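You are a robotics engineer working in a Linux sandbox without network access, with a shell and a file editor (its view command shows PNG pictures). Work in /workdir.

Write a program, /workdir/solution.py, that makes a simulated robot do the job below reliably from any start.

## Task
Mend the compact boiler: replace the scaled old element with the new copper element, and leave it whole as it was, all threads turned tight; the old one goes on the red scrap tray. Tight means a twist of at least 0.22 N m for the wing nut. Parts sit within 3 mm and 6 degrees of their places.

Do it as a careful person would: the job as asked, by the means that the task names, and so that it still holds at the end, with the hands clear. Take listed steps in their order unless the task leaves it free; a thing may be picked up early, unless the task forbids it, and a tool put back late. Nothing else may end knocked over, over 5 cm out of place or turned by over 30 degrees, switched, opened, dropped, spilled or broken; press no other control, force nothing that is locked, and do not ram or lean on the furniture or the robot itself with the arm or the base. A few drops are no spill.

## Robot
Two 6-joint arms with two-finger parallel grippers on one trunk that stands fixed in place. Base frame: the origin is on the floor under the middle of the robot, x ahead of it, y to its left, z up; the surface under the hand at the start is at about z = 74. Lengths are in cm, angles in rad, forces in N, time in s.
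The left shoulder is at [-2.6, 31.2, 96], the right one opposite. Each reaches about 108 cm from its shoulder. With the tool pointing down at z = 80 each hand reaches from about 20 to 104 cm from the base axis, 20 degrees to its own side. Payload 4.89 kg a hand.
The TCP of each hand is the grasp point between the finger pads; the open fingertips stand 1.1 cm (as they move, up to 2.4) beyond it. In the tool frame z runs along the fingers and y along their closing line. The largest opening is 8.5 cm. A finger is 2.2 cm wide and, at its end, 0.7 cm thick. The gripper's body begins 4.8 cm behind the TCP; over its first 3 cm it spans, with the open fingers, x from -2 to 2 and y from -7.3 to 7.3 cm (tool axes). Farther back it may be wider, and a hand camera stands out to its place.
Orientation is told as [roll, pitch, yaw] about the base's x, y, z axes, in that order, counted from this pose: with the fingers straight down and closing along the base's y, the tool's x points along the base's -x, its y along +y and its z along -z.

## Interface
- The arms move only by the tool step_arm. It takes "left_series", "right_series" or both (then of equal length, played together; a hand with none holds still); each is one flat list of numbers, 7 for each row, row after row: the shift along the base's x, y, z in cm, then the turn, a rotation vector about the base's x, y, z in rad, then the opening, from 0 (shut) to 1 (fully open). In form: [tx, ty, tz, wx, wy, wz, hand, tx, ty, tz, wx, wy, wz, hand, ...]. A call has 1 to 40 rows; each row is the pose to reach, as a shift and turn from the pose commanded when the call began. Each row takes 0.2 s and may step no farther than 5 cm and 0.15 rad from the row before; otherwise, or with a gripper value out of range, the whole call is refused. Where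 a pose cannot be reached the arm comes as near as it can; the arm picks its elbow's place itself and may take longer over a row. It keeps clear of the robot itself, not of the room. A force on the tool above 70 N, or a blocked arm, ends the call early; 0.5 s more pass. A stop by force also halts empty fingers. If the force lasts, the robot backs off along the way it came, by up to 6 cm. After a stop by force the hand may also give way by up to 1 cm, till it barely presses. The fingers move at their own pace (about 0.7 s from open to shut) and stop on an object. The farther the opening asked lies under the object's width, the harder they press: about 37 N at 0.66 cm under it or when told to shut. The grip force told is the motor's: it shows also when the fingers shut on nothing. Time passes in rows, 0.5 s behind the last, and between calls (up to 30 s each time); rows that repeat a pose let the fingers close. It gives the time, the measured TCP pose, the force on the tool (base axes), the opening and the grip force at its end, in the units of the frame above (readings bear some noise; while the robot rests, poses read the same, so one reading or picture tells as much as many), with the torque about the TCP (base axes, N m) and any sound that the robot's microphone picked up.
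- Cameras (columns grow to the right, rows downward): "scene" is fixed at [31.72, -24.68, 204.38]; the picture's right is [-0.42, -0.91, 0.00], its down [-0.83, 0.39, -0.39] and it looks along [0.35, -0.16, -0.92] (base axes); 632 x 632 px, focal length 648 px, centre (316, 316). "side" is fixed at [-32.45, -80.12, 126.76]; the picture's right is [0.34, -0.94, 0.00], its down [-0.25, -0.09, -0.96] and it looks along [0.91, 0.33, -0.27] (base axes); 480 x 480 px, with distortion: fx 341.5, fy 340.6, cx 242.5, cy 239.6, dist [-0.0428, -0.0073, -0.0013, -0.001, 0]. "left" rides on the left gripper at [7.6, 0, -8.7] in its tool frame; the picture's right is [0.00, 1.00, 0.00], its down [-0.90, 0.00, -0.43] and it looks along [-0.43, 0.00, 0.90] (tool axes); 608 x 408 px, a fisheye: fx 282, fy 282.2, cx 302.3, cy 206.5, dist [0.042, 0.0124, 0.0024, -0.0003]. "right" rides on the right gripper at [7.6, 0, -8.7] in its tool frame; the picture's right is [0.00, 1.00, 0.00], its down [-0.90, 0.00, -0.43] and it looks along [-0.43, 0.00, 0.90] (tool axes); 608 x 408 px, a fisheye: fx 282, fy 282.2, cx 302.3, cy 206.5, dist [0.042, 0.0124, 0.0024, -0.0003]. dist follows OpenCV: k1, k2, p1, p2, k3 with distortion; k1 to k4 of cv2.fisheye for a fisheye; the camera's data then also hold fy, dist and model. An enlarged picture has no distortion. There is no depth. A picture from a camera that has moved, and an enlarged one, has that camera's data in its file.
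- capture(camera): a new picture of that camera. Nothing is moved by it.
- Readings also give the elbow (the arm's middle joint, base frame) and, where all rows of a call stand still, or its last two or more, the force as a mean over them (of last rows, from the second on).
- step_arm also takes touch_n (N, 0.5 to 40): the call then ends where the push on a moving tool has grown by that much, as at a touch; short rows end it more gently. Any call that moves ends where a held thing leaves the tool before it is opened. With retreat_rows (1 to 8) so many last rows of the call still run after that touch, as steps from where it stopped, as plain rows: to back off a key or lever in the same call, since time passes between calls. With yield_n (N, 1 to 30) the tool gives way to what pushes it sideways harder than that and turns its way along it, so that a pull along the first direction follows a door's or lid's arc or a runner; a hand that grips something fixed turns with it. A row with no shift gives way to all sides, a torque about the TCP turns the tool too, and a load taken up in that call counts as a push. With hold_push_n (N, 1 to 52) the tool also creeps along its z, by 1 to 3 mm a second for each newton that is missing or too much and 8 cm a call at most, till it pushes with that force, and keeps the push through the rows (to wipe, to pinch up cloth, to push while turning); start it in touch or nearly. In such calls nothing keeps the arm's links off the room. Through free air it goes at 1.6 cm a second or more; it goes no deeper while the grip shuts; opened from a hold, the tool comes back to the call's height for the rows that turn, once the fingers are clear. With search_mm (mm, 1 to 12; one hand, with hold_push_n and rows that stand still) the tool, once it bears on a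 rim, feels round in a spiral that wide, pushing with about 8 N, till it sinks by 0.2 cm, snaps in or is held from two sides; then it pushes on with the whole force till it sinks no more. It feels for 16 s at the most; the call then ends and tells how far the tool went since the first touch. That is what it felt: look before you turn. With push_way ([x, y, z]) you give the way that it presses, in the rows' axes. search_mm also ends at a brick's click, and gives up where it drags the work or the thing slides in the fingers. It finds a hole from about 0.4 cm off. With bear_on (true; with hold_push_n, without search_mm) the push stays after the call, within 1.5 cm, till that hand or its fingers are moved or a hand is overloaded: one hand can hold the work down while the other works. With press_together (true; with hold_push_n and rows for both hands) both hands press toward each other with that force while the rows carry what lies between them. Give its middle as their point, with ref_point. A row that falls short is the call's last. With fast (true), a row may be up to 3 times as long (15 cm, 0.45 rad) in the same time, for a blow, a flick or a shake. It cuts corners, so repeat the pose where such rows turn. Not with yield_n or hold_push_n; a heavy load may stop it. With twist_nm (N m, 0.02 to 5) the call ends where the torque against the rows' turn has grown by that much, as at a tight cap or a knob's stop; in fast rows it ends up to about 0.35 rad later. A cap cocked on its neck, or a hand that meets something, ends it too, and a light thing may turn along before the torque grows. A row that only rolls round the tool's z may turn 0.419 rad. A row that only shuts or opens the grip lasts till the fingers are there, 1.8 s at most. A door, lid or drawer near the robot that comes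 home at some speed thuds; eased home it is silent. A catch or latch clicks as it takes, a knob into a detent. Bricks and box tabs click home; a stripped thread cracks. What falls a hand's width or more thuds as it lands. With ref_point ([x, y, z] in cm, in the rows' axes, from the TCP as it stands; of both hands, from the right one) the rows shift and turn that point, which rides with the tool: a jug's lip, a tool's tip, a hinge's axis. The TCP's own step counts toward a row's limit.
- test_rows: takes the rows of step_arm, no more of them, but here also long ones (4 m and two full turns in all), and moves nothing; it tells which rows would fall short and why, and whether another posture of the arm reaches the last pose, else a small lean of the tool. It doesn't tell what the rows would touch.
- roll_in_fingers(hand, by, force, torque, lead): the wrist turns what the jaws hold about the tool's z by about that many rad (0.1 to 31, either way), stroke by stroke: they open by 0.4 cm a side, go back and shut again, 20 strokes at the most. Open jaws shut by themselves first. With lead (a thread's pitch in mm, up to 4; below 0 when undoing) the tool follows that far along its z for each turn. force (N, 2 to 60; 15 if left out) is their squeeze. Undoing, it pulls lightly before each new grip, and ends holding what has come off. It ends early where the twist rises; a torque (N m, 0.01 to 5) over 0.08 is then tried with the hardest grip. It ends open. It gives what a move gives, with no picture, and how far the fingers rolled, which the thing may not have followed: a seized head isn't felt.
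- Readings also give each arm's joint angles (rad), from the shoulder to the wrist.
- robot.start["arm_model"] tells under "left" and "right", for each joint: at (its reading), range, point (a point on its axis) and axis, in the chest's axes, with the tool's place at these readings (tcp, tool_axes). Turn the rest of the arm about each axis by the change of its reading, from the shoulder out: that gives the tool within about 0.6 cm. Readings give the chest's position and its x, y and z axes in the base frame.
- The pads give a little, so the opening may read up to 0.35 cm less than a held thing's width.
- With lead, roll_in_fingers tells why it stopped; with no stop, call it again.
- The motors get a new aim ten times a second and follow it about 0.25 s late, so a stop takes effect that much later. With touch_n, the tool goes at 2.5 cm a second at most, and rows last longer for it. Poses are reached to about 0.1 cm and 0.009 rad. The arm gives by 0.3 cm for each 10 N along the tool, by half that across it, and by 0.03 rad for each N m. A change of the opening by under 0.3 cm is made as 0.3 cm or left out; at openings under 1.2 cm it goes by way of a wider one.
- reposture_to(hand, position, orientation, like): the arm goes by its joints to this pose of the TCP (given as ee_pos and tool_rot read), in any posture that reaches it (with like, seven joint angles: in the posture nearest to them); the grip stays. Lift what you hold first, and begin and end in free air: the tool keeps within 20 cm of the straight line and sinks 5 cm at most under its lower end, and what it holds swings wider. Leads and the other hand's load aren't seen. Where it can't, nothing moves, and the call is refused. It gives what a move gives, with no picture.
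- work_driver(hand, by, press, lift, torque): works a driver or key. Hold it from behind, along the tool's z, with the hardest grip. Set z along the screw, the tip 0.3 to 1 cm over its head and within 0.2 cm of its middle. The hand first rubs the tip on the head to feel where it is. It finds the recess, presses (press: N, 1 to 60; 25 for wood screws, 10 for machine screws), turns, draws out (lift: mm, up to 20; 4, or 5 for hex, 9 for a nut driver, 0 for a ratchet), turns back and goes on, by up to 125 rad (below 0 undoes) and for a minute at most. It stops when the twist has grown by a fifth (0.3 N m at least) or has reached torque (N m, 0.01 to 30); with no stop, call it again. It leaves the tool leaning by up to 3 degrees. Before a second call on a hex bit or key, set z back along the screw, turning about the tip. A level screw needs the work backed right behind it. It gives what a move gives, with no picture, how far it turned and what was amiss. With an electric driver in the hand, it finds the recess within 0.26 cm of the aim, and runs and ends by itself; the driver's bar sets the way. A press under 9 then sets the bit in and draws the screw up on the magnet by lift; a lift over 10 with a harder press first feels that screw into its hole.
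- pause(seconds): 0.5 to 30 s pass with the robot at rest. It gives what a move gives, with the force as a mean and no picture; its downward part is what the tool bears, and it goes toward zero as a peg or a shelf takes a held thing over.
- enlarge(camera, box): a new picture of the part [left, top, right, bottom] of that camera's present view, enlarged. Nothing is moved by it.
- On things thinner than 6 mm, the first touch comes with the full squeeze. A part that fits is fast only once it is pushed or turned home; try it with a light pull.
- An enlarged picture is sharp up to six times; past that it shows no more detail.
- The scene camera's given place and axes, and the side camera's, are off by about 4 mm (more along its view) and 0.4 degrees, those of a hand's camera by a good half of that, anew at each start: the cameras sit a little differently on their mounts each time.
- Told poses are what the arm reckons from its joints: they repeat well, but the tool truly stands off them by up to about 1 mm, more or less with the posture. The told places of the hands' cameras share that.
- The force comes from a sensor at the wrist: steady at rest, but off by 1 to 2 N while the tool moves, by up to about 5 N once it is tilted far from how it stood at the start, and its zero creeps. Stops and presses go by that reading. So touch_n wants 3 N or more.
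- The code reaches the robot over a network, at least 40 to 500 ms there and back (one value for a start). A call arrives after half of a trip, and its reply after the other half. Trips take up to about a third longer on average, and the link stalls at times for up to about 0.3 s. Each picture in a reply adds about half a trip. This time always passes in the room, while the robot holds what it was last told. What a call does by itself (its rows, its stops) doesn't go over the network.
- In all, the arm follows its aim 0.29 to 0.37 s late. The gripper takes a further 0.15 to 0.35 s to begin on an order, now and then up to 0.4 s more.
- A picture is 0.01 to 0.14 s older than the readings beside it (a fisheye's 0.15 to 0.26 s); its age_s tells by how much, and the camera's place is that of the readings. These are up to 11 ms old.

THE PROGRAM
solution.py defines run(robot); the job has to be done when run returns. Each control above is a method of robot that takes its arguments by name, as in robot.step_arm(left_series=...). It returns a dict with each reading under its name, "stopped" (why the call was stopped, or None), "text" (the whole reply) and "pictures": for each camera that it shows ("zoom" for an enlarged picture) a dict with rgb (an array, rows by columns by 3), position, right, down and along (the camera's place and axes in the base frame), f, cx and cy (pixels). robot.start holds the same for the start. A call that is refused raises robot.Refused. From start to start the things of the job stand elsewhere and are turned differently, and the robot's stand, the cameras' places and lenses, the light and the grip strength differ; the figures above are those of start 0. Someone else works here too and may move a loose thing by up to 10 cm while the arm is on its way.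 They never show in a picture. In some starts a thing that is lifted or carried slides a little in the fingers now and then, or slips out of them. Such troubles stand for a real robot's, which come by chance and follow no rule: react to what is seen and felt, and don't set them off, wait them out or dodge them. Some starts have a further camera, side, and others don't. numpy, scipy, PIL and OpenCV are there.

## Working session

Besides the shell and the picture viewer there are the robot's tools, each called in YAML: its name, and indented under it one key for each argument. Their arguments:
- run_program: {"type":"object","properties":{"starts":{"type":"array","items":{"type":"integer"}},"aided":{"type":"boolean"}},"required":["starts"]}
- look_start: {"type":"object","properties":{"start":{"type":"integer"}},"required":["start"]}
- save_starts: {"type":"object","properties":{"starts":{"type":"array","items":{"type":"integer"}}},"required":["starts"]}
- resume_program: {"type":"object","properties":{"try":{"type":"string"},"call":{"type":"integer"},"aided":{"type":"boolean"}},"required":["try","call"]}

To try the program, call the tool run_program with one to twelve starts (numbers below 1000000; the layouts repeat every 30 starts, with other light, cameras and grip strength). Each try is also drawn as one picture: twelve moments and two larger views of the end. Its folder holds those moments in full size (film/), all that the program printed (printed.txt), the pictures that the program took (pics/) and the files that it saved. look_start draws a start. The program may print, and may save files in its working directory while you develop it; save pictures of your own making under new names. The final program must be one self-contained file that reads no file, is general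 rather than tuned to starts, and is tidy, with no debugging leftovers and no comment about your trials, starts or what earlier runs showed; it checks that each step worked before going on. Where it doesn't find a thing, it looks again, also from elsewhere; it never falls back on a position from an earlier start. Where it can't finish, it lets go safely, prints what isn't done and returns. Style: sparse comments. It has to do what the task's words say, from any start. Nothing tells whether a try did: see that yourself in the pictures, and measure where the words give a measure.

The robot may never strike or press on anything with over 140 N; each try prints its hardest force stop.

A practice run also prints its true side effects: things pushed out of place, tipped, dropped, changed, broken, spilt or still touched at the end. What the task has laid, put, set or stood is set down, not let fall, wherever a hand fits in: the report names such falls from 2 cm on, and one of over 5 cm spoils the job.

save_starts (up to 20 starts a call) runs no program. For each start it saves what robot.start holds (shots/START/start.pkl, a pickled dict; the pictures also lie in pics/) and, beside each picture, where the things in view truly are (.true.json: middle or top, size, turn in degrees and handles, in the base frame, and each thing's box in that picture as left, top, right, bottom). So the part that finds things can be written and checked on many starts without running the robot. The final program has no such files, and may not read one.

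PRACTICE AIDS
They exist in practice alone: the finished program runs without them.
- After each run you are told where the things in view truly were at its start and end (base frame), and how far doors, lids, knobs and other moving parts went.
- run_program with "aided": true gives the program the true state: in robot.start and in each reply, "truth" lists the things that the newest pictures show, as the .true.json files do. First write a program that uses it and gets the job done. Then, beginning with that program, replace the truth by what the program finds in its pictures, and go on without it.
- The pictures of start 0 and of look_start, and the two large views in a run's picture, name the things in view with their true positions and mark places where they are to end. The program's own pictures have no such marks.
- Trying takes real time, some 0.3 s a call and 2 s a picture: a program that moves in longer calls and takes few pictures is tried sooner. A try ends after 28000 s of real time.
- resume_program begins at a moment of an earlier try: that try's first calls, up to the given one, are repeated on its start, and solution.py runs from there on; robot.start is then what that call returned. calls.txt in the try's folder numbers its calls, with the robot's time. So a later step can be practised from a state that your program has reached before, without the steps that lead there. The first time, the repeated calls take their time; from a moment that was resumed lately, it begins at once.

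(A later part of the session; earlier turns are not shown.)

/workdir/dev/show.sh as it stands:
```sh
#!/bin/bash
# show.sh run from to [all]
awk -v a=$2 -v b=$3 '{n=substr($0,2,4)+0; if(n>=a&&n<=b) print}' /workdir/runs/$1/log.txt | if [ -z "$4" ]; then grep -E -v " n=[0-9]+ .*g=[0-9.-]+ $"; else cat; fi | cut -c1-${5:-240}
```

```bash
cd /workdir && dev/show.sh 029_start194 6 20 all 200; echo =====; dev/show.sh 028_start191 157 258 "" 190 | grep -v "^.\{14\}   [lr] n=.*touch" | grep -v ">> lower"
```

```text
[   6  503.2]    l n=15  p=[ -1.89  -2.11 104.02] r=[-0.    0.01  1.03] f=[-0.3  0.6  0.4] tz=0.01 w=8.53 g=0.1 
[   7  503.2] calibrate boiler: seen 0.67 at [ 0.05 -0.04  0.  ] yaw 0.1 moved [ 0.05 -0.05  0.  ] ERR [-1.16  0.2   0.3 ] yaw 0.1 tilt 0.0/0 [-0.21 -0.03  0.25 -0.03 -0.03 -0.01]
[   8  512.7]    l n=25  p=[ 0.09 -7.82 98.54] r=[ 0.    0.   -1.48] f=[0.1 0.1 0.8] tz=0.03 w=2.81 g=0.1 
[   9  512.7] check right wing nut: seen 0.90 at [ 0.04 -7.84 91.92] yaw 101.2 moved [-0.01 -0.01  0.  ] ERR [0.02 0.01 0.07] yaw 0.2 tilt 0.4/0 
[  10  514.9]    l n=4  p=[ 0.1  -7.83 98.54] r=[-0.   -0.   -3.05] f=[-0.2  0.5  0.8] tz=0.02 w=2.81 g=0.2 
[  11  516.1]    l n=2  p=[-0.   -7.86 96.91] r=[ 0.01 -0.   -3.05] f=[-0.1  0.4  0.6] tz=0.03 w=2.81 g=0.0 
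[  12  517.7]    l n=4 {'touch_n': 6} p=[-0.   -7.86 95.31] r=[-0.    0.   -3.05] f=[-0.1  0.3  0.9] tz=0.03 w=2.81 g=0.0 
[  13  518.9]    l n=2 {'touch_n': 6} p=[ 0.08 -7.8  94.55] r=[-0.    0.01 -3.05] f=[0.3 0.  0.3] tz=0.02 w=2.81 g=0.0 
[  14  520.5]    l n=1  p=[ 0.08 -7.85 94.55] r=[-0.    0.01 -3.05] f=[ 0.1 -0.4  0.4] tz=0.02 w=1.48 g=39.1 
[  15  521.9]    l n=3  p=[ 0.06 -7.79 94.9 ] r=[-0.    0.01 -3.05] f=[ 0.2  0.1 -0.1] tz=0.02 w=1.48 g=38.4 
[  16  523.6]    l n=5 {'touch_n': 5} p=[ 0.06 -7.79 95.6 ] r=[-0.    0.01 -3.05] f=[ 0.3 -0.1 -0.6] tz=0.0 w=1.48 g=38.7 
[  17  525.5]    l n=5  p=[ 0.06 -7.79 97.59] r=[-0.    0.01 -3.05] f=[ 0.1  0.5 -0.2] tz=0.01 w=1.48 g=39.2 
[  17  525.5] >> put ('boiler', array([-8.8,  2. , 90.2]), 0.0)
[  17  525.5] >> lower ('boiler', array([-8.8,  2. , 90.2]), 0.0)
[  18  531.8]    l n=27  p=[-8.75  1.95 95.3 ] r=[ 0.  -0.  -0.1] f=[-0.3  0.5  0.1] tz=0.03 w=1.48 g=38.5 
[  19  531.8] check_grip right wing nut: seen 0.72 at [-8.58  2.06 92.63] yaw -90.3 moved [ 0.17  0.08 -0.07] ERR [ 0.06  0.14 -0.02] yaw -0.2 tilt 0.6/1 
[  20  531.8] check boiler: seen 0.57 at [0.18 0.05 0.  ] yaw 0.5 moved [0.14 0.08 0.  ] ERR [-1.02  0.27  0.3 ] yaw 0.5 tilt 0.0/0 
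=====
[ 157  497.0] check old element: seen 0.53 at [ 0.02 26.22 84.79] yaw 0.1 moved [ 0.   -0.25  0.  ] ERR [-0.05  0.    0.1 ] yaw -0.4 tilt 0.0/1 
[ 157  497.0] PRINT MOVE boiler [-5.7  -7.51  0.  ]
[ 157  497.0] PRINT MOVE new [-5.13 -3.17  0.  ]
[ 157  497.0] >> pick new element (2.16, 0.15)
[ 159  503.3] check new element: seen 0.10 at [  1.34 -29.48  84.41] yaw -92.4 moved [-0.12  0.07  0.  ] ERR [-5.72 -2.15  0.12] yaw -12.9 tilt 0.0/1 
[ 159  503.3] PRINT Trying again: the new element is not where it was.
[ 162  509.9] check thermostat: seen 0.71 at [ -9.83 -33.11  83.6 ] yaw 0.4 moved [ 0.07 -0.07  0.  ] ERR [0.16 0.11 0.03] yaw -0.1 tilt 0.0/0 
[ 164  514.1] check clamp frame: seen 0.14 at [-13.28 -17.7   90.2 ] yaw 1.8 moved [ 0.59 -1.43  0.  ] ERR [-6.11 -8.12 -0.01] yaw 1.3 tilt 0.0/0 
[ 164  514.1] >> locate clamp frame
[ 170  527.9] scan clamp frame cpu 19 0.48 [-8.67 -8.64 90.94] t0.01 | 0.48 [-8.67 -8.64 90.94] t0.01 | 0.48 [-8.67 -8.64 90.94] t0.01 | 0.48 [-8.67 -8.64 90.94] t0.01 ERR [-0.06  0.05  0.04
[ 174  568.7] measure clamp frame cpu 7 0.55 [-8.64 -8.61 90.96] t0.02 | 0.55 [-8.63 -8.61 90.96] t0.01 | 0.55 [-8.63 -8.61 90.96] t0.01 | 0.55 [-8.63 -8.61 90.96] t0.01 ERR [-0.03  0.07  0.
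[ 174  568.7] >> locate new element
[ 180  595.1] scan new element cpu 23 0.59 [  6.61 -26.27  81.31] t0.02 | 0.59 [  6.61 -26.27  81.31] t0.02 | 0.59 [  6.61 -26.27  81.31] t0.02 | 0.59 [  6.61 -26.27  81.31] t0.02 ERR [0.01 
[ 185  645.5] measure new element cpu 8 0.54 [  6.7  -26.34  81.31] t0.03 | 0.54 [  6.7  -26.34  81.31] t0.03 | 0.53 [  6.7  -26.34  81.31] t0.03 | 0.53 [  6.7  -26.34  81.31] t0.03 ERR [0.0
[ 185  645.5] >> pick new element (2.16, 0.0)
[ 187  679.8] check new element: seen 0.62 at [  6.56 -26.36  84.41] yaw -79.4 moved [-0.06  0.01  0.  ] ERR [-0.06  0.07  0.11] yaw 0.1 tilt 0.0/1 
[ 192  687.9] >> put ('board', array([-12.  , -46.  ,  83.19]), 0.0)
[ 194  722.2] check_grip new element: seen 0.77 at [-12.03 -46.04  85.73] yaw -89.7 moved [ 0.01  0.   -0.01] ERR [0.06 0.01 0.13] yaw -0.1 tilt 1.8/1 
[ 196  726.1] << lower True height 0.07 ERR [ 0.08 -0.    0.06] yaw -0.1 tilt 0.5/1
[ 199  730.0] check new element: seen 0.65 at [-12.36 -46.    83.19] yaw -88.4 moved [-0.36  0.03  0.  ] ERR [-0.06  0.01  0.1 ] yaw 0.1 tilt 0.0/1 
[ 199  730.0] >> pick new element (2.16, 0.0)
[ 201  761.9] check new element: seen 0.66 at [-12.37 -45.97  83.19] yaw -88.3 moved [-0.01  0.03  0.  ] ERR [-0.07  0.04  0.1 ] yaw 0.2 tilt 0.0/1 
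[ 206  769.8] >> put ('board', array([-12.  , -46.  ,  83.19]), 0.0)
[ 208  801.7] check_grip new element: seen 0.80 at [-11.89 -45.88  85.75] yaw -97.5 moved [0.11 0.02 0.02] ERR [0.01 0.06 0.16] yaw 0.0 tilt 1.6/1 
[ 210  805.5] << lower True height 0.08 ERR [ 0.11 -0.    0.07] yaw -0.5 tilt 0.4/1
[ 213  809.3] check new element: seen 0.67 at [-12.3  -46.08  83.19] yaw -97.6 moved [-0.33  0.01  0.  ] ERR [-0.12  0.02  0.1 ] yaw -0.1 tilt 0.0/1 
[ 213  809.3] >> pick new element (2.16, 0.0)
[ 215  841.6] check new element: seen 0.67 at [-12.31 -46.04  83.19] yaw -97.5 moved [0.   0.03 0.  ] ERR [-0.11  0.06  0.1 ] yaw 0.0 tilt 0.0/1 
[ 220  849.5] >> put ('board', array([-12.  , -46.  ,  83.19]), 0.0)
[ 222  881.5] check_grip new element: seen 0.79 at [-12.03 -45.99  85.73] yaw -106.9 moved [-0.07  0.03  0.02] ERR [-0.05  0.03  0.13] yaw -0.4 tilt 1.6/1 
[ 224  885.4] << lower True height 0.06 ERR [0.   0.01 0.15] yaw -0.4 tilt 0.2/0
[ 227  889.0] check new element: seen 0.67 at [-12.21 -45.93  83.19] yaw -106.6 moved [-0.2   0.15  0.  ] ERR [-0.1   0.06  0.1 ] yaw 0.9 tilt 0.0/1 
[ 227  889.0] >> pick new element (2.16, 0.0)
[ 229  920.9] check new element: seen 0.69 at [-12.22 -45.93  83.19] yaw -106.5 moved [-0.01  0.    0.  ] ERR [-0.11  0.06  0.1 ] yaw 1.1 tilt 0.0/1 
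[ 234  928.9] >> put ('board', array([-12.  , -46.  ,  83.19]), 0.0)
[ 236  960.8] check_grip new element: seen 0.78 at [-12.01 -46.01  85.75] yaw -121.3 moved [-0.05  0.02 -0.01] ERR [0.06 0.02 0.15] yaw 0.3 tilt 1.4/1 
[ 238  962.3] check_grip new element: seen 0.79 at [-12.04 -45.98  85.67] yaw -115.9 moved [0.03 0.01 0.03] ERR [ 0.04 -0.02  0.07] yaw -0.4 tilt 0.3/1 
[ 240  966.0] << lower True height 0.07 ERR [ 0.03 -0.02  0.16] yaw 0.6 tilt 0.2/0
[ 243  969.9] check new element: seen 0.67 at [-12.2  -45.85  83.19] yaw -115.6 moved [-0.2   0.16  0.  ] ERR [-0.08  0.03  0.1 ] yaw 0.9 tilt 0.0/1 
[ 243  969.9] >> pick new element (2.16, 0.0)
[ 245 1002.0] check new element: seen 0.65 at [-12.2  -45.84  83.19] yaw -115.6 moved [0.01 0.   0.  ] ERR [-0.07  0.04  0.1 ] yaw 0.9 tilt 0.0/1 
[ 250 1010.0] >> put ('board', array([-12.  , -46.  ,  83.19]), 0.0)
[ 252 1041.9] check_grip new element: seen 0.77 at [-11.94 -45.95  85.74] yaw -125.8 moved [ 0.08 -0.01  0.04] ERR [ 0.06 -0.02  0.04] yaw -0.2 tilt 1.8/1 
[ 254 1045.9] << lower True height 0.05 ERR [0.02 0.04 0.04] yaw 0.3 tilt 0.4/1
[ 257 1049.7] check new element: seen 0.65 at [-12.37 -45.89  83.19] yaw -124.4 moved [-0.29  0.18  0.  ] ERR [-0.05  0.12  0.1 ] yaw 1.1 tilt 0.0/1 
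[ 257 1049.7] PRINT Trying again: the new element cannot be turned the right way up.
[ 258 1052.5] >> pick new element (2.16, 0.0)
```

```bash
cd /workdir && ls && ls src dev && wc -l src/* && cat dev/build.sh
```

```text
dev
pics
runs
shots
solution.py
src
start0
dev:
audit.py
base0.py
build.sh
e1.py
e2.py
e3.py
e4.py
e5.py
e6.py
e7.py
e8.py
e9.py
ed.py
hooks.py
lib.py
mk.sh
mock.py
moved.py
recall.sh
rect.py
rectz.py
resume.py
see.py
set.sh
show.sh
src_013
src_018
src_021
src_025
src_028
t_at.py
t_case.py
t_plan.py
t_rank.py
t_recall.py
t_scan.py
t_score.py
t_set.py
t_sift.py
t_survey.py
t_thresh.py
tile.py
trace.py
tri.py
tune.py
x1.py
x2.py
x3.py
x4.py
x5.py
x_drop.py
x_move.py
x_res.py
x_u.py
x_until.py

src:
a_geom.py
b_shape.py
c_parts.py
d_vision.py
e_arm.py
f_things.py
g_work.py
h_job.py
  111 src/a_geom.py
  142 src/b_shape.py
   66 src/c_parts.py
  292 src/d_vision.py
  161 src/e_arm.py
  188 src/f_things.py
  404 src/g_work.py
  388 src/h_job.py
 1752 total
#!/bin/bash
# build.sh [final | extra.py]
cd /workdir
python - "$@" <<'P'
import sys,glob
s='\n\n\n'.join(open(f).read().strip('\n') for f in sorted(glob.glob('src/[a-z]_*.py')))+'\n'
if sys.argv[1:]!=['final']:
    s+=open('dev/hooks.py').read()
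    for f in sys.argv[1:]: s+=open(f).read()
compile(s,'solution.py','exec'); open('solution.py','w').write(s); print(len(s.split('\n')),'lines')
P
```

```bash
cd /workdir && cat src/h_job.py
```

```text
# ---------------------------------------------------------------- the job

PITCH, THREAD, TIGHT, STIFFNESS, ATTEMPTS = 0.125, 0.8, 0.36, 17, 10
FIRST_SPIN, LAST_SPIN = 2.85, 2.85 - math.pi


class Spanner:
    """Rows that work a wing nut by its hub, told by the last joint's angle. The hand leans where the nut is far off."""

    def __init__(self, arm, T):
        self.arm = arm
        self.leaning = attitude(arm.eased(tool([*T[:2, 3], NUT_SEAT + 3.8], 0)))[1]
        self.base = T[:3, 3].copy()
        self.straight = arm.posture(tool(self.base + 2.6 * Z, 0, self.leaning)).swing
        self.wings = yaw_of(T) + math.pi / 2 - self.straight
        self.idle_force = self.idle_torque = 0.0

    def pull(self):
        return self.idle_force - self.arm.force[2]

    def twist(self):
        return self.arm.torque[2] - self.idle_torque

    def nut(self, spin):
        return flat(*self.base, self.straight + spin - math.pi / 2)

    def at(self, spin, lift=0.0):
        hub = self.base + Z * (0.6 + 1.2 * np.linalg.norm(self.leaning) + lift)
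        return self.arm.eased(tool(hub, self.straight + spin, self.leaning) @ flat(0, 0, -2.0))

    def roll(self, first, last, jaw, lift=0.0, step=0.4):
        spins = np.linspace(first, last, max(1, math.ceil(abs(last - first) / step)) + 1)
        return [(self.at(spin, lift), jaw) for spin in spins[1:]]

    def stroke(self, first, last, step):
        self.base[2] = max(self.base[2] + PITCH * (last - first) / (2 * math.pi), NUT_SEAT)
        return self.roll(first, last, 0, step=step)

    def regrip(self, first, last):
        """Lets go, turns the hand above the wings, and takes the hub again."""
        rise = [(self.at(first, lift), NUT_GAP) for lift in (0, 1.5, 2.2)]
        sink = [(self.at(last, lift), NUT_GAP) for lift in (2.2, 0.7, 0, 0, 0)]
        return [(self.at(first), 0), *rise, *self.roll(first, last, NUT_GAP, 2.2), *sink, (self.at(last), 0)]


class Job(Bench):
    def survey(self):
        for arm in self.arms:
            arm.follow(arm.sweep(arm.pose, arm.home), 3.5)
        stances = [flat(0, 0, 0, yaw) for yaw in np.arange(-1.0, 0.8, 0.06)]
        finds = []
        for camera in sorted(self.robot.start['pictures'], key=lambda name: name != 'scene'):
            view = View(self.robot.capture(camera=camera)['pictures'][camera])
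            finds += [fit(BENCH, T, [view], [2, 2, 0.4, 0, 0, 0.06], 2.0)
                      for T in search(BENCH, stances, grid((85, 0, 0), (24, 54), 1.5), 1.5, [view], 6)]
            T, seen = best(finds)
            if seen > 0.46:
                break
        self.board.T = self.boiler.T = flat(*T[:2, 3], 0, yaw_of(T))
        self.tube.seen = False
        for part in self.cover, *self.nuts, self.frame, self.old, self.thermostat:
            part.T, part.fixed = site(part.seats[0]), True
        self.use(max(self.arms, key=lambda arm: arm.posture(self.boiler.T @ tool(100 * Z, 0)).slack))
        self.tray.T = self.board.T @ flat(0, 26.5, BOARD_TOP)
        self.new.T = self.board.T @ flat(2, -26, BOARD_TOP + 9.2)

    def find(self, *things):
        """Looks again at those that are in doubt, and then for those that are missing, the largest first."""
        for thing in things:
            if thing.seen and thing in self.doubts:
                self.spot(thing, 0)
            self.doubts.discard(thing)
        missing = [thing for thing in things if not thing.seen]
        if missing:
            self.locate(max(missing, key=lambda thing: thing.shape.radius))
            self.find(*things)

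    def close_on(self, part, goal, grip, out):
        """Comes in round the part and shuts the fingers; gives the force reading from before."""
        arm = self.arm
        arm.approach([shifted(goal, 0.6 * out)], 1.0)
        if arm.approach([shifted(goal, 0.2 * out), goal], touch_n=6) and gap(arm.pose, goal)[0] > 0.3:
            part.seen = False
            raise Trouble(f'the fingers met something on their way to the {part.name}')
        unloaded = arm.force[2]
        arm.set_jaw(0)
        if arm.width < 0.12 or (abs(arm.width - grip.width) > 0.4 and grip.cost < ROUGH):
            part.seen = False
            raise Trouble(f'the fingers missed the {part.name}')
        return unloaded

    def pick(self, part, grip):
        arm, before, lift = self.arm, part.T, part.lift(part.T)
        out = self.way_out(arm, part.T @ grip.pose, grip.opening, self.scenery())[1]
        part.misses.append(grip.pose)
        self.travel(shifted(part.T @ grip.pose, out), grip.opening)
        if not self.check(part) or differ(before, part.T, 0.6, 0.15):
            part.misses.pop()
            raise Trouble(f'the {part.name} is not where it was')
        unloaded = self.close_on(part, part.T @ grip.pose, grip, out)
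        arm.part, arm.grip, arm.held, part.fixed = part, grip._replace(width=arm.width), inv(grip.pose), False
        if arm.nudge(Z * 3, 0.4) or unloaded - arm.force[2] > 12:
            arm.part, part.fixed = None, bool(place_under(part.T, part.seats))
            arm.go(part.T @ grip.pose, 1.0)
            raise Trouble(f'the {part.name} does not come away')
        if lift > 3:
            arm.nudge(Z * (lift - 3), 1.0)
        part.misses.clear()

    def engage(self, nut, lowest):
        """Takes the nut on its stud by the hub, with the last joint less than half a turn above that angle."""
        self.turn_to(nut.middle() + 3 * Z, 0.3)
        arm, spanner = self.arm, Spanner(self.arm, nut.T)
        self.travel(spanner.at(lowest + QUARTER, 4), NUT_GAP)
        if not (self.check(nut) and nut.seated()):
            nut.seen = False
            raise Trouble(f'the {nut.name} is not seen on its stud')
        spanner = Spanner(arm, nut.T)
        first = (spanner.wings - lowest) % math.pi + lowest
        arm.play(spanner.roll(lowest + QUARTER, first, NUT_GAP, 4))
        spanner.idle_torque = arm.torque[2]
        spanner.idle_force = self.close_on(nut, spanner.at(first), nut.grips[0], 4 * Z)
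        arm.aim = spanner.at(first)
        return spanner, first

    def unscrew(self, nut):
        """Light pulls with half turns between them, till the nut comes away."""
        spanner, last = self.engage(nut, -FIRST_SPIN)
        arm, rows = self.arm, []
        for _ in range(27):
            stopped = arm.play(rows + [(spanner.at(last, 0.4), 0)] * 3)
            nut.T = spanner.nut(last)
            if stopped or abs(arm.width - HUB) > 0.5:
                break
            if spanner.pull() < 3:
                held = inv(spanner.at(last)) @ nut.T
                if not arm.nudge(Z * 0.7, 0.2, touch_n=5):
                    arm.part, arm.grip, arm.held, nut.fixed = nut, nut.grips[0], held, False
                    arm.nudge(Z * 2, 0.5)
                    return
                arm.aim = shifted(arm.pose, Z * spanner.pull() / STIFFNESS)
            if rows:
                rows = spanner.regrip(last, -FIRST_SPIN) + spanner.stroke(-FIRST_SPIN, last, 0.4)
            else:
                rows, last = [(spanner.at(last), 0), *spanner.stroke(last, -LAST_SPIN, 0.2)], -LAST_SPIN
        raise Trouble(f'the {nut.name} does not come off')

    def start_thread(self, nut, stud):
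        """Gives the held nut that rests on its stud a first turn."""
        arm = self.arm
        arm.nudge(-0.2 * Z)
        turn = [turned(arm.aim, -Z * angle, stud) for angle in np.arange(0, math.pi, 0.14)]
        arm.follow([arm.aim, *itertools.takewhile(arm.reaches, turn)])
        T = arm.pose @ arm.held
        nut.T = flat(*stud[:2], min(T[2, 3], NUT_SEAT + THREAD), yaw_of(T))

    def tighten(self, nut):
        """Half turns till the twist rises, then small steps till it is tight."""
        self.find(nut)
        if not nut.fixed:
            self.bring(nut, nut.seats)
        spanner, first = self.engage(nut, LAST_SPIN)
        arm = self.arm
        for _ in range(24):
            last = LAST_SPIN
            if arm.play(spanner.stroke(first, last, 0.4 if spanner.base[2] > NUT_SEAT + 0.25 else 0.15), twist_nm=0.12):
                last = wrap(attitude(arm.pose)[0] - spanner.straight)
                while last > -2.7 and spanner.twist() < TIGHT:
                    last -= 0.1
                    arm.play([(spanner.at(last), 0)])
            nut.T = spanner.nut(last)
            if spanner.twist() >= TIGHT or abs(arm.width - HUB) > 0.5:
                break
            first = last + math.pi
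            arm.play(spanner.regrip(last, first))
        tight = spanner.twist() >= TIGHT and nut.T[2, 3] < NUT_SEAT + THREAD / 2
        self.back_off()
        if not tight:
            self.bring(nut, nut.seats)
            raise Trouble(f'the {nut.name} did not get tight')
        nut.T[2, 3] = NUT_SEAT

    def height_over(self, place):
        return (self.arm.pose @ self.arm.held - site(place))[2, 3]

    def lower(self, place):
        """Lines the held part up over the place and lowers it till it touches; tells whether it got there."""
        arm = self.arm
        play = place.play if arm.grip.cost < MAKESHIFT else 2.0

        def over(height):
            return shifted(site(place) @ inv(arm.held), Z * height)

        self.travel(over(place.stops[0]))
        for height, lower in zip(place.stops, place.stops[1:] or (1.0,)):
            for _ in range(3):
                aimed = over(height)
                self.check_grip()
                if place.base is not self.board and not self.check(place.base):
                    raise Trouble(f'the {place.base.name} is not where it was')
                if differ(aimed, over(height), 3.0, 0.25):
                    raise Trouble(f'the {arm.part.name} has shifted against its place')
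                if not differ(aimed, over(height), 0.5, 0.05):
                    break
                arm.aim = arm.pose
                arm.go(over(height), 1.0)
            if arm.approach([over(lower + 0.6), over(lower)][len(place.stops) < 2:], touch_n=5):
                return self.height_over(place) < play
        arm.approach([over(-0.8)], 0.25 if place.stops[-1] < 3 else 0.5, touch_n=3.5)
        if self.height_over(place) > play and len(place.stops) > 1:
            arm.play([(arm.aim, 0)] * 3, hold_push_n=8, search_mm=3, push_way=[0, 0, -1])
        return self.height_over(place) < play

    def press(self, part):
        """Pushes on the part's top with shut fingertips, harder and harder, till it snaps in."""
        arm = self.arm
        top = apply(part.T, Z * (part.shape.high[2] + fingertip(0)))
        arm.go(tool(top + Z, attitude(arm.pose)[0]), 1.0)
        arm.set_jaw(0)
        unloaded = arm.force[2]
        arm.nudge(-1.8 * Z, 0.25, touch_n=4)
        for _ in range(9):
            if 'snap' in arm.sounds or arm.force[2] - unloaded > 50:
                break
            arm.nudge(-0.45 * Z, 0.25, hold=0)
        arm.nudge(Z * (3 + (arm.force[2] - unloaded) / STIFFNESS), 1.0)
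        arm.set_jaw(part.grips[0].opening)
        if 'snap' not in arm.sounds:
            raise Trouble(f'the {part.name} does not snap in')

    def put(self, place):
        arm, part, grip = self.arm, self.arm.part, self.arm.grip
        fasten = among(place, part.seats)
        arm.sounds.clear()
        if not self.lower(place):
            arm.aim = arm.pose
            arm.nudge(Z * max(place.stops[0] - self.height_over(place), 0), 0.7)
            self.suspect(part.middle())
            place.base.seen = place.base is self.board
            raise Trouble(f'the {part.name} does not go into its place')
        T, goal = arm.pose @ arm.held, site(place)
        part.T = shifted(turned(T, -lean(T[:3, :3] @ goal[2, :3]), T[:3, 3]), Z * (goal - T)[2, 3])
        if fasten and part.fastening == 'thread':
            self.start_thread(part, goal[:3, 3])
        arm.part, part.fixed = None, fasten
        self.back_off(grip.opening)
        if fasten and part.fastening == 'snap' and 'snap' not in arm.sounds:
            self.press(part)
        part.seen = grip.cost < MAKESHIFT and tilt(goal) < 0.1 and self.check(part)
        self.find(part)
        if differ(part.T, goal, 2.5, np.inf) or tilt(inv(goal) @ part.T) > 0.3 or part.fixed != fasten:
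            raise Trouble(f'the {part.name} has not stayed where it was put')
        if fasten and not part.fastening and self.check(self.boiler) and differ(part.T, site(place), 0.22, 0.07):
            raise Trouble(f'the {part.name} sits askew')

    def back_off(self, opening=None):
        """Opens fingers that carry nothing, and draws them back."""
        arm = self.arm
        if arm and not arm.part:
            arm.aim = arm.pose
            if arm.jaw == 0:
                arm.set_jaw(opening or min(WIDE, max(arm.width + 1.3, NUT_GAP)))
            arm.aim = arm.pose
            arm.nudge(self.way_out(arm, arm.pose, arm.jaw, self.scenery())[1], 1.0, touch_n=10)

    def let_go(self):
        """Sets down what the hand still holds, and takes the hand away."""
        arm = self.arm
        try:
            if arm.part:
                self.put(self.way(arm.part, arm.part.spots).place)
        except Trouble:
            if arm.part:
                arm.nudge(-40 * Z, 0.5, touch_n=4)
                arm.part = None
        self.back_off()
        self.withdraw()

    def way(self, part, places):
        """Straight to the places if that can be done, a part to be refitted the way round it was; else by a station."""
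        held = self.arm.part is part
        stations = [part.spots, *(self.beds(part, R) for R in part.sides if held or tilt(R) < max(tilt(part.T) - 0.3, 0.1))]
        stations.append(self.beds(part, part.T[:3, :3]))
        choices = [(places, ()), *((station, [places, *stations[:rank]]) for rank, station in enumerate(stations))]
        choices += [(station, ()) for station in (stations if held else stations[:-1])]
        choices += [(stations[-1], (), True)]
        way = next(filter(None, (self.plan(part, *choice) for choice in choices)), None)
        if not way:
            part.seen = held
            raise DeadEnd(f'no hand can move the {part.name}')
        return way

    def bring(self, part, places):
        """Takes the part to one of the places, by way of stations where need be."""
        for _ in range(5):
            self.find(self.boiler, self.tube, *self.parts, places[0].base)
            if part.fixed and part.fastening == 'thread':
                self.unscrew(part)
            elif self.arm.part is not part:
                arm, grip, _ = self.way(part, places)
                self.use(arm)
                self.pick(part, grip)
            place = self.way(part, places).place
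            self.put(place)
            if among(place, places):
                return
        raise DeadEnd(f'the {part.name} cannot be turned the right way up')

    def remove(self, part):
        self.bring(part, part.spots)

    def refit(self, part):
        self.bring(part, part.seats)

    def renew(self):
        self.refit(self.new)
        turn = flat(0, 0, 0, yaw_of(inv(self.new.T) @ self.boiler.T))
        self.thermostat.seats = [seat._replace(base=self.new, pose=turn @ seat.pose) for seat in self.thermostat.seats]

    def free_tube(self):
        self.find(self.new)
        if not self.plan(self.thermostat, self.thermostat.spots):
            self.remove(self.new)

    def scrapped(self):
        self.find(self.tray, self.old)
        x, y, z = apply(inv(self.tray.T), self.old.middle())
        return not self.arm.part and max(abs(x), abs(y)) < 7.5 and z < 8

    def discard(self):
        try:
            self.bring(self.old, self.scrap)
        except DeadEnd:
            if not self.scrapped():
                raise

    def review(self):
        self.doubts.update([self.tray, self.old])
        if not self.scrapped():
            self.discard()

    def steps(self):
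        yield 'find the boiler', self.survey
        yield 'take the cover off', self.remove, self.cover
        yield 'find the new element', self.locate, self.new
        yield 'make room at the tube', self.free_tube
        for part in self.thermostat, *self.nuts, self.frame:
            yield f'take the {part.name} off', self.remove, part
        yield 'put the old element on the scrap tray', self.discard
        yield 'fit the new element', self.renew
        yield 'fit the clamp frame', self.refit, self.frame
        for nut in self.nuts:
            yield f'screw the {nut.name} on', self.tighten, nut
        yield f'tighten the {self.nuts[0].name} once more', self.tighten, self.nuts[0]
        for part in self.thermostat, self.cover:
            yield f'fit the {part.name}', self.refit, part
        yield 'see that the old element is still on the tray', self.review
        yield 'take the hands away', self.withdraw

    def persist(self, action, *things):
        patience = ATTEMPTS
        while True:
            try:
                return action(*things)
            except (Trouble, self.robot.Refused) as trouble:
                patience -= 4 if isinstance(trouble, DeadEnd) else 1
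                if patience <= 0:
                    raise
                print(f'Trying again: {trouble}.')
                self.back_off()
                for part in self.parts:
                    if not part.seen:
                        self.suspect(part.middle())


def run(robot):
    job = Job(robot)
    steps = list(job.steps())
    for index, (_, *step) in enumerate(steps):
        try:
            job.persist(*step)
        except (Trouble, robot.Refused) as trouble:
            print(f'Stopped: {trouble}. Not done: {"; ".join(name for name, *_ in steps[index:])}.')
            with contextlib.suppress(Trouble, robot.Refused):
                if job.arm:
                    job.let_go()
            return
    print('The boiler is mended.')
```

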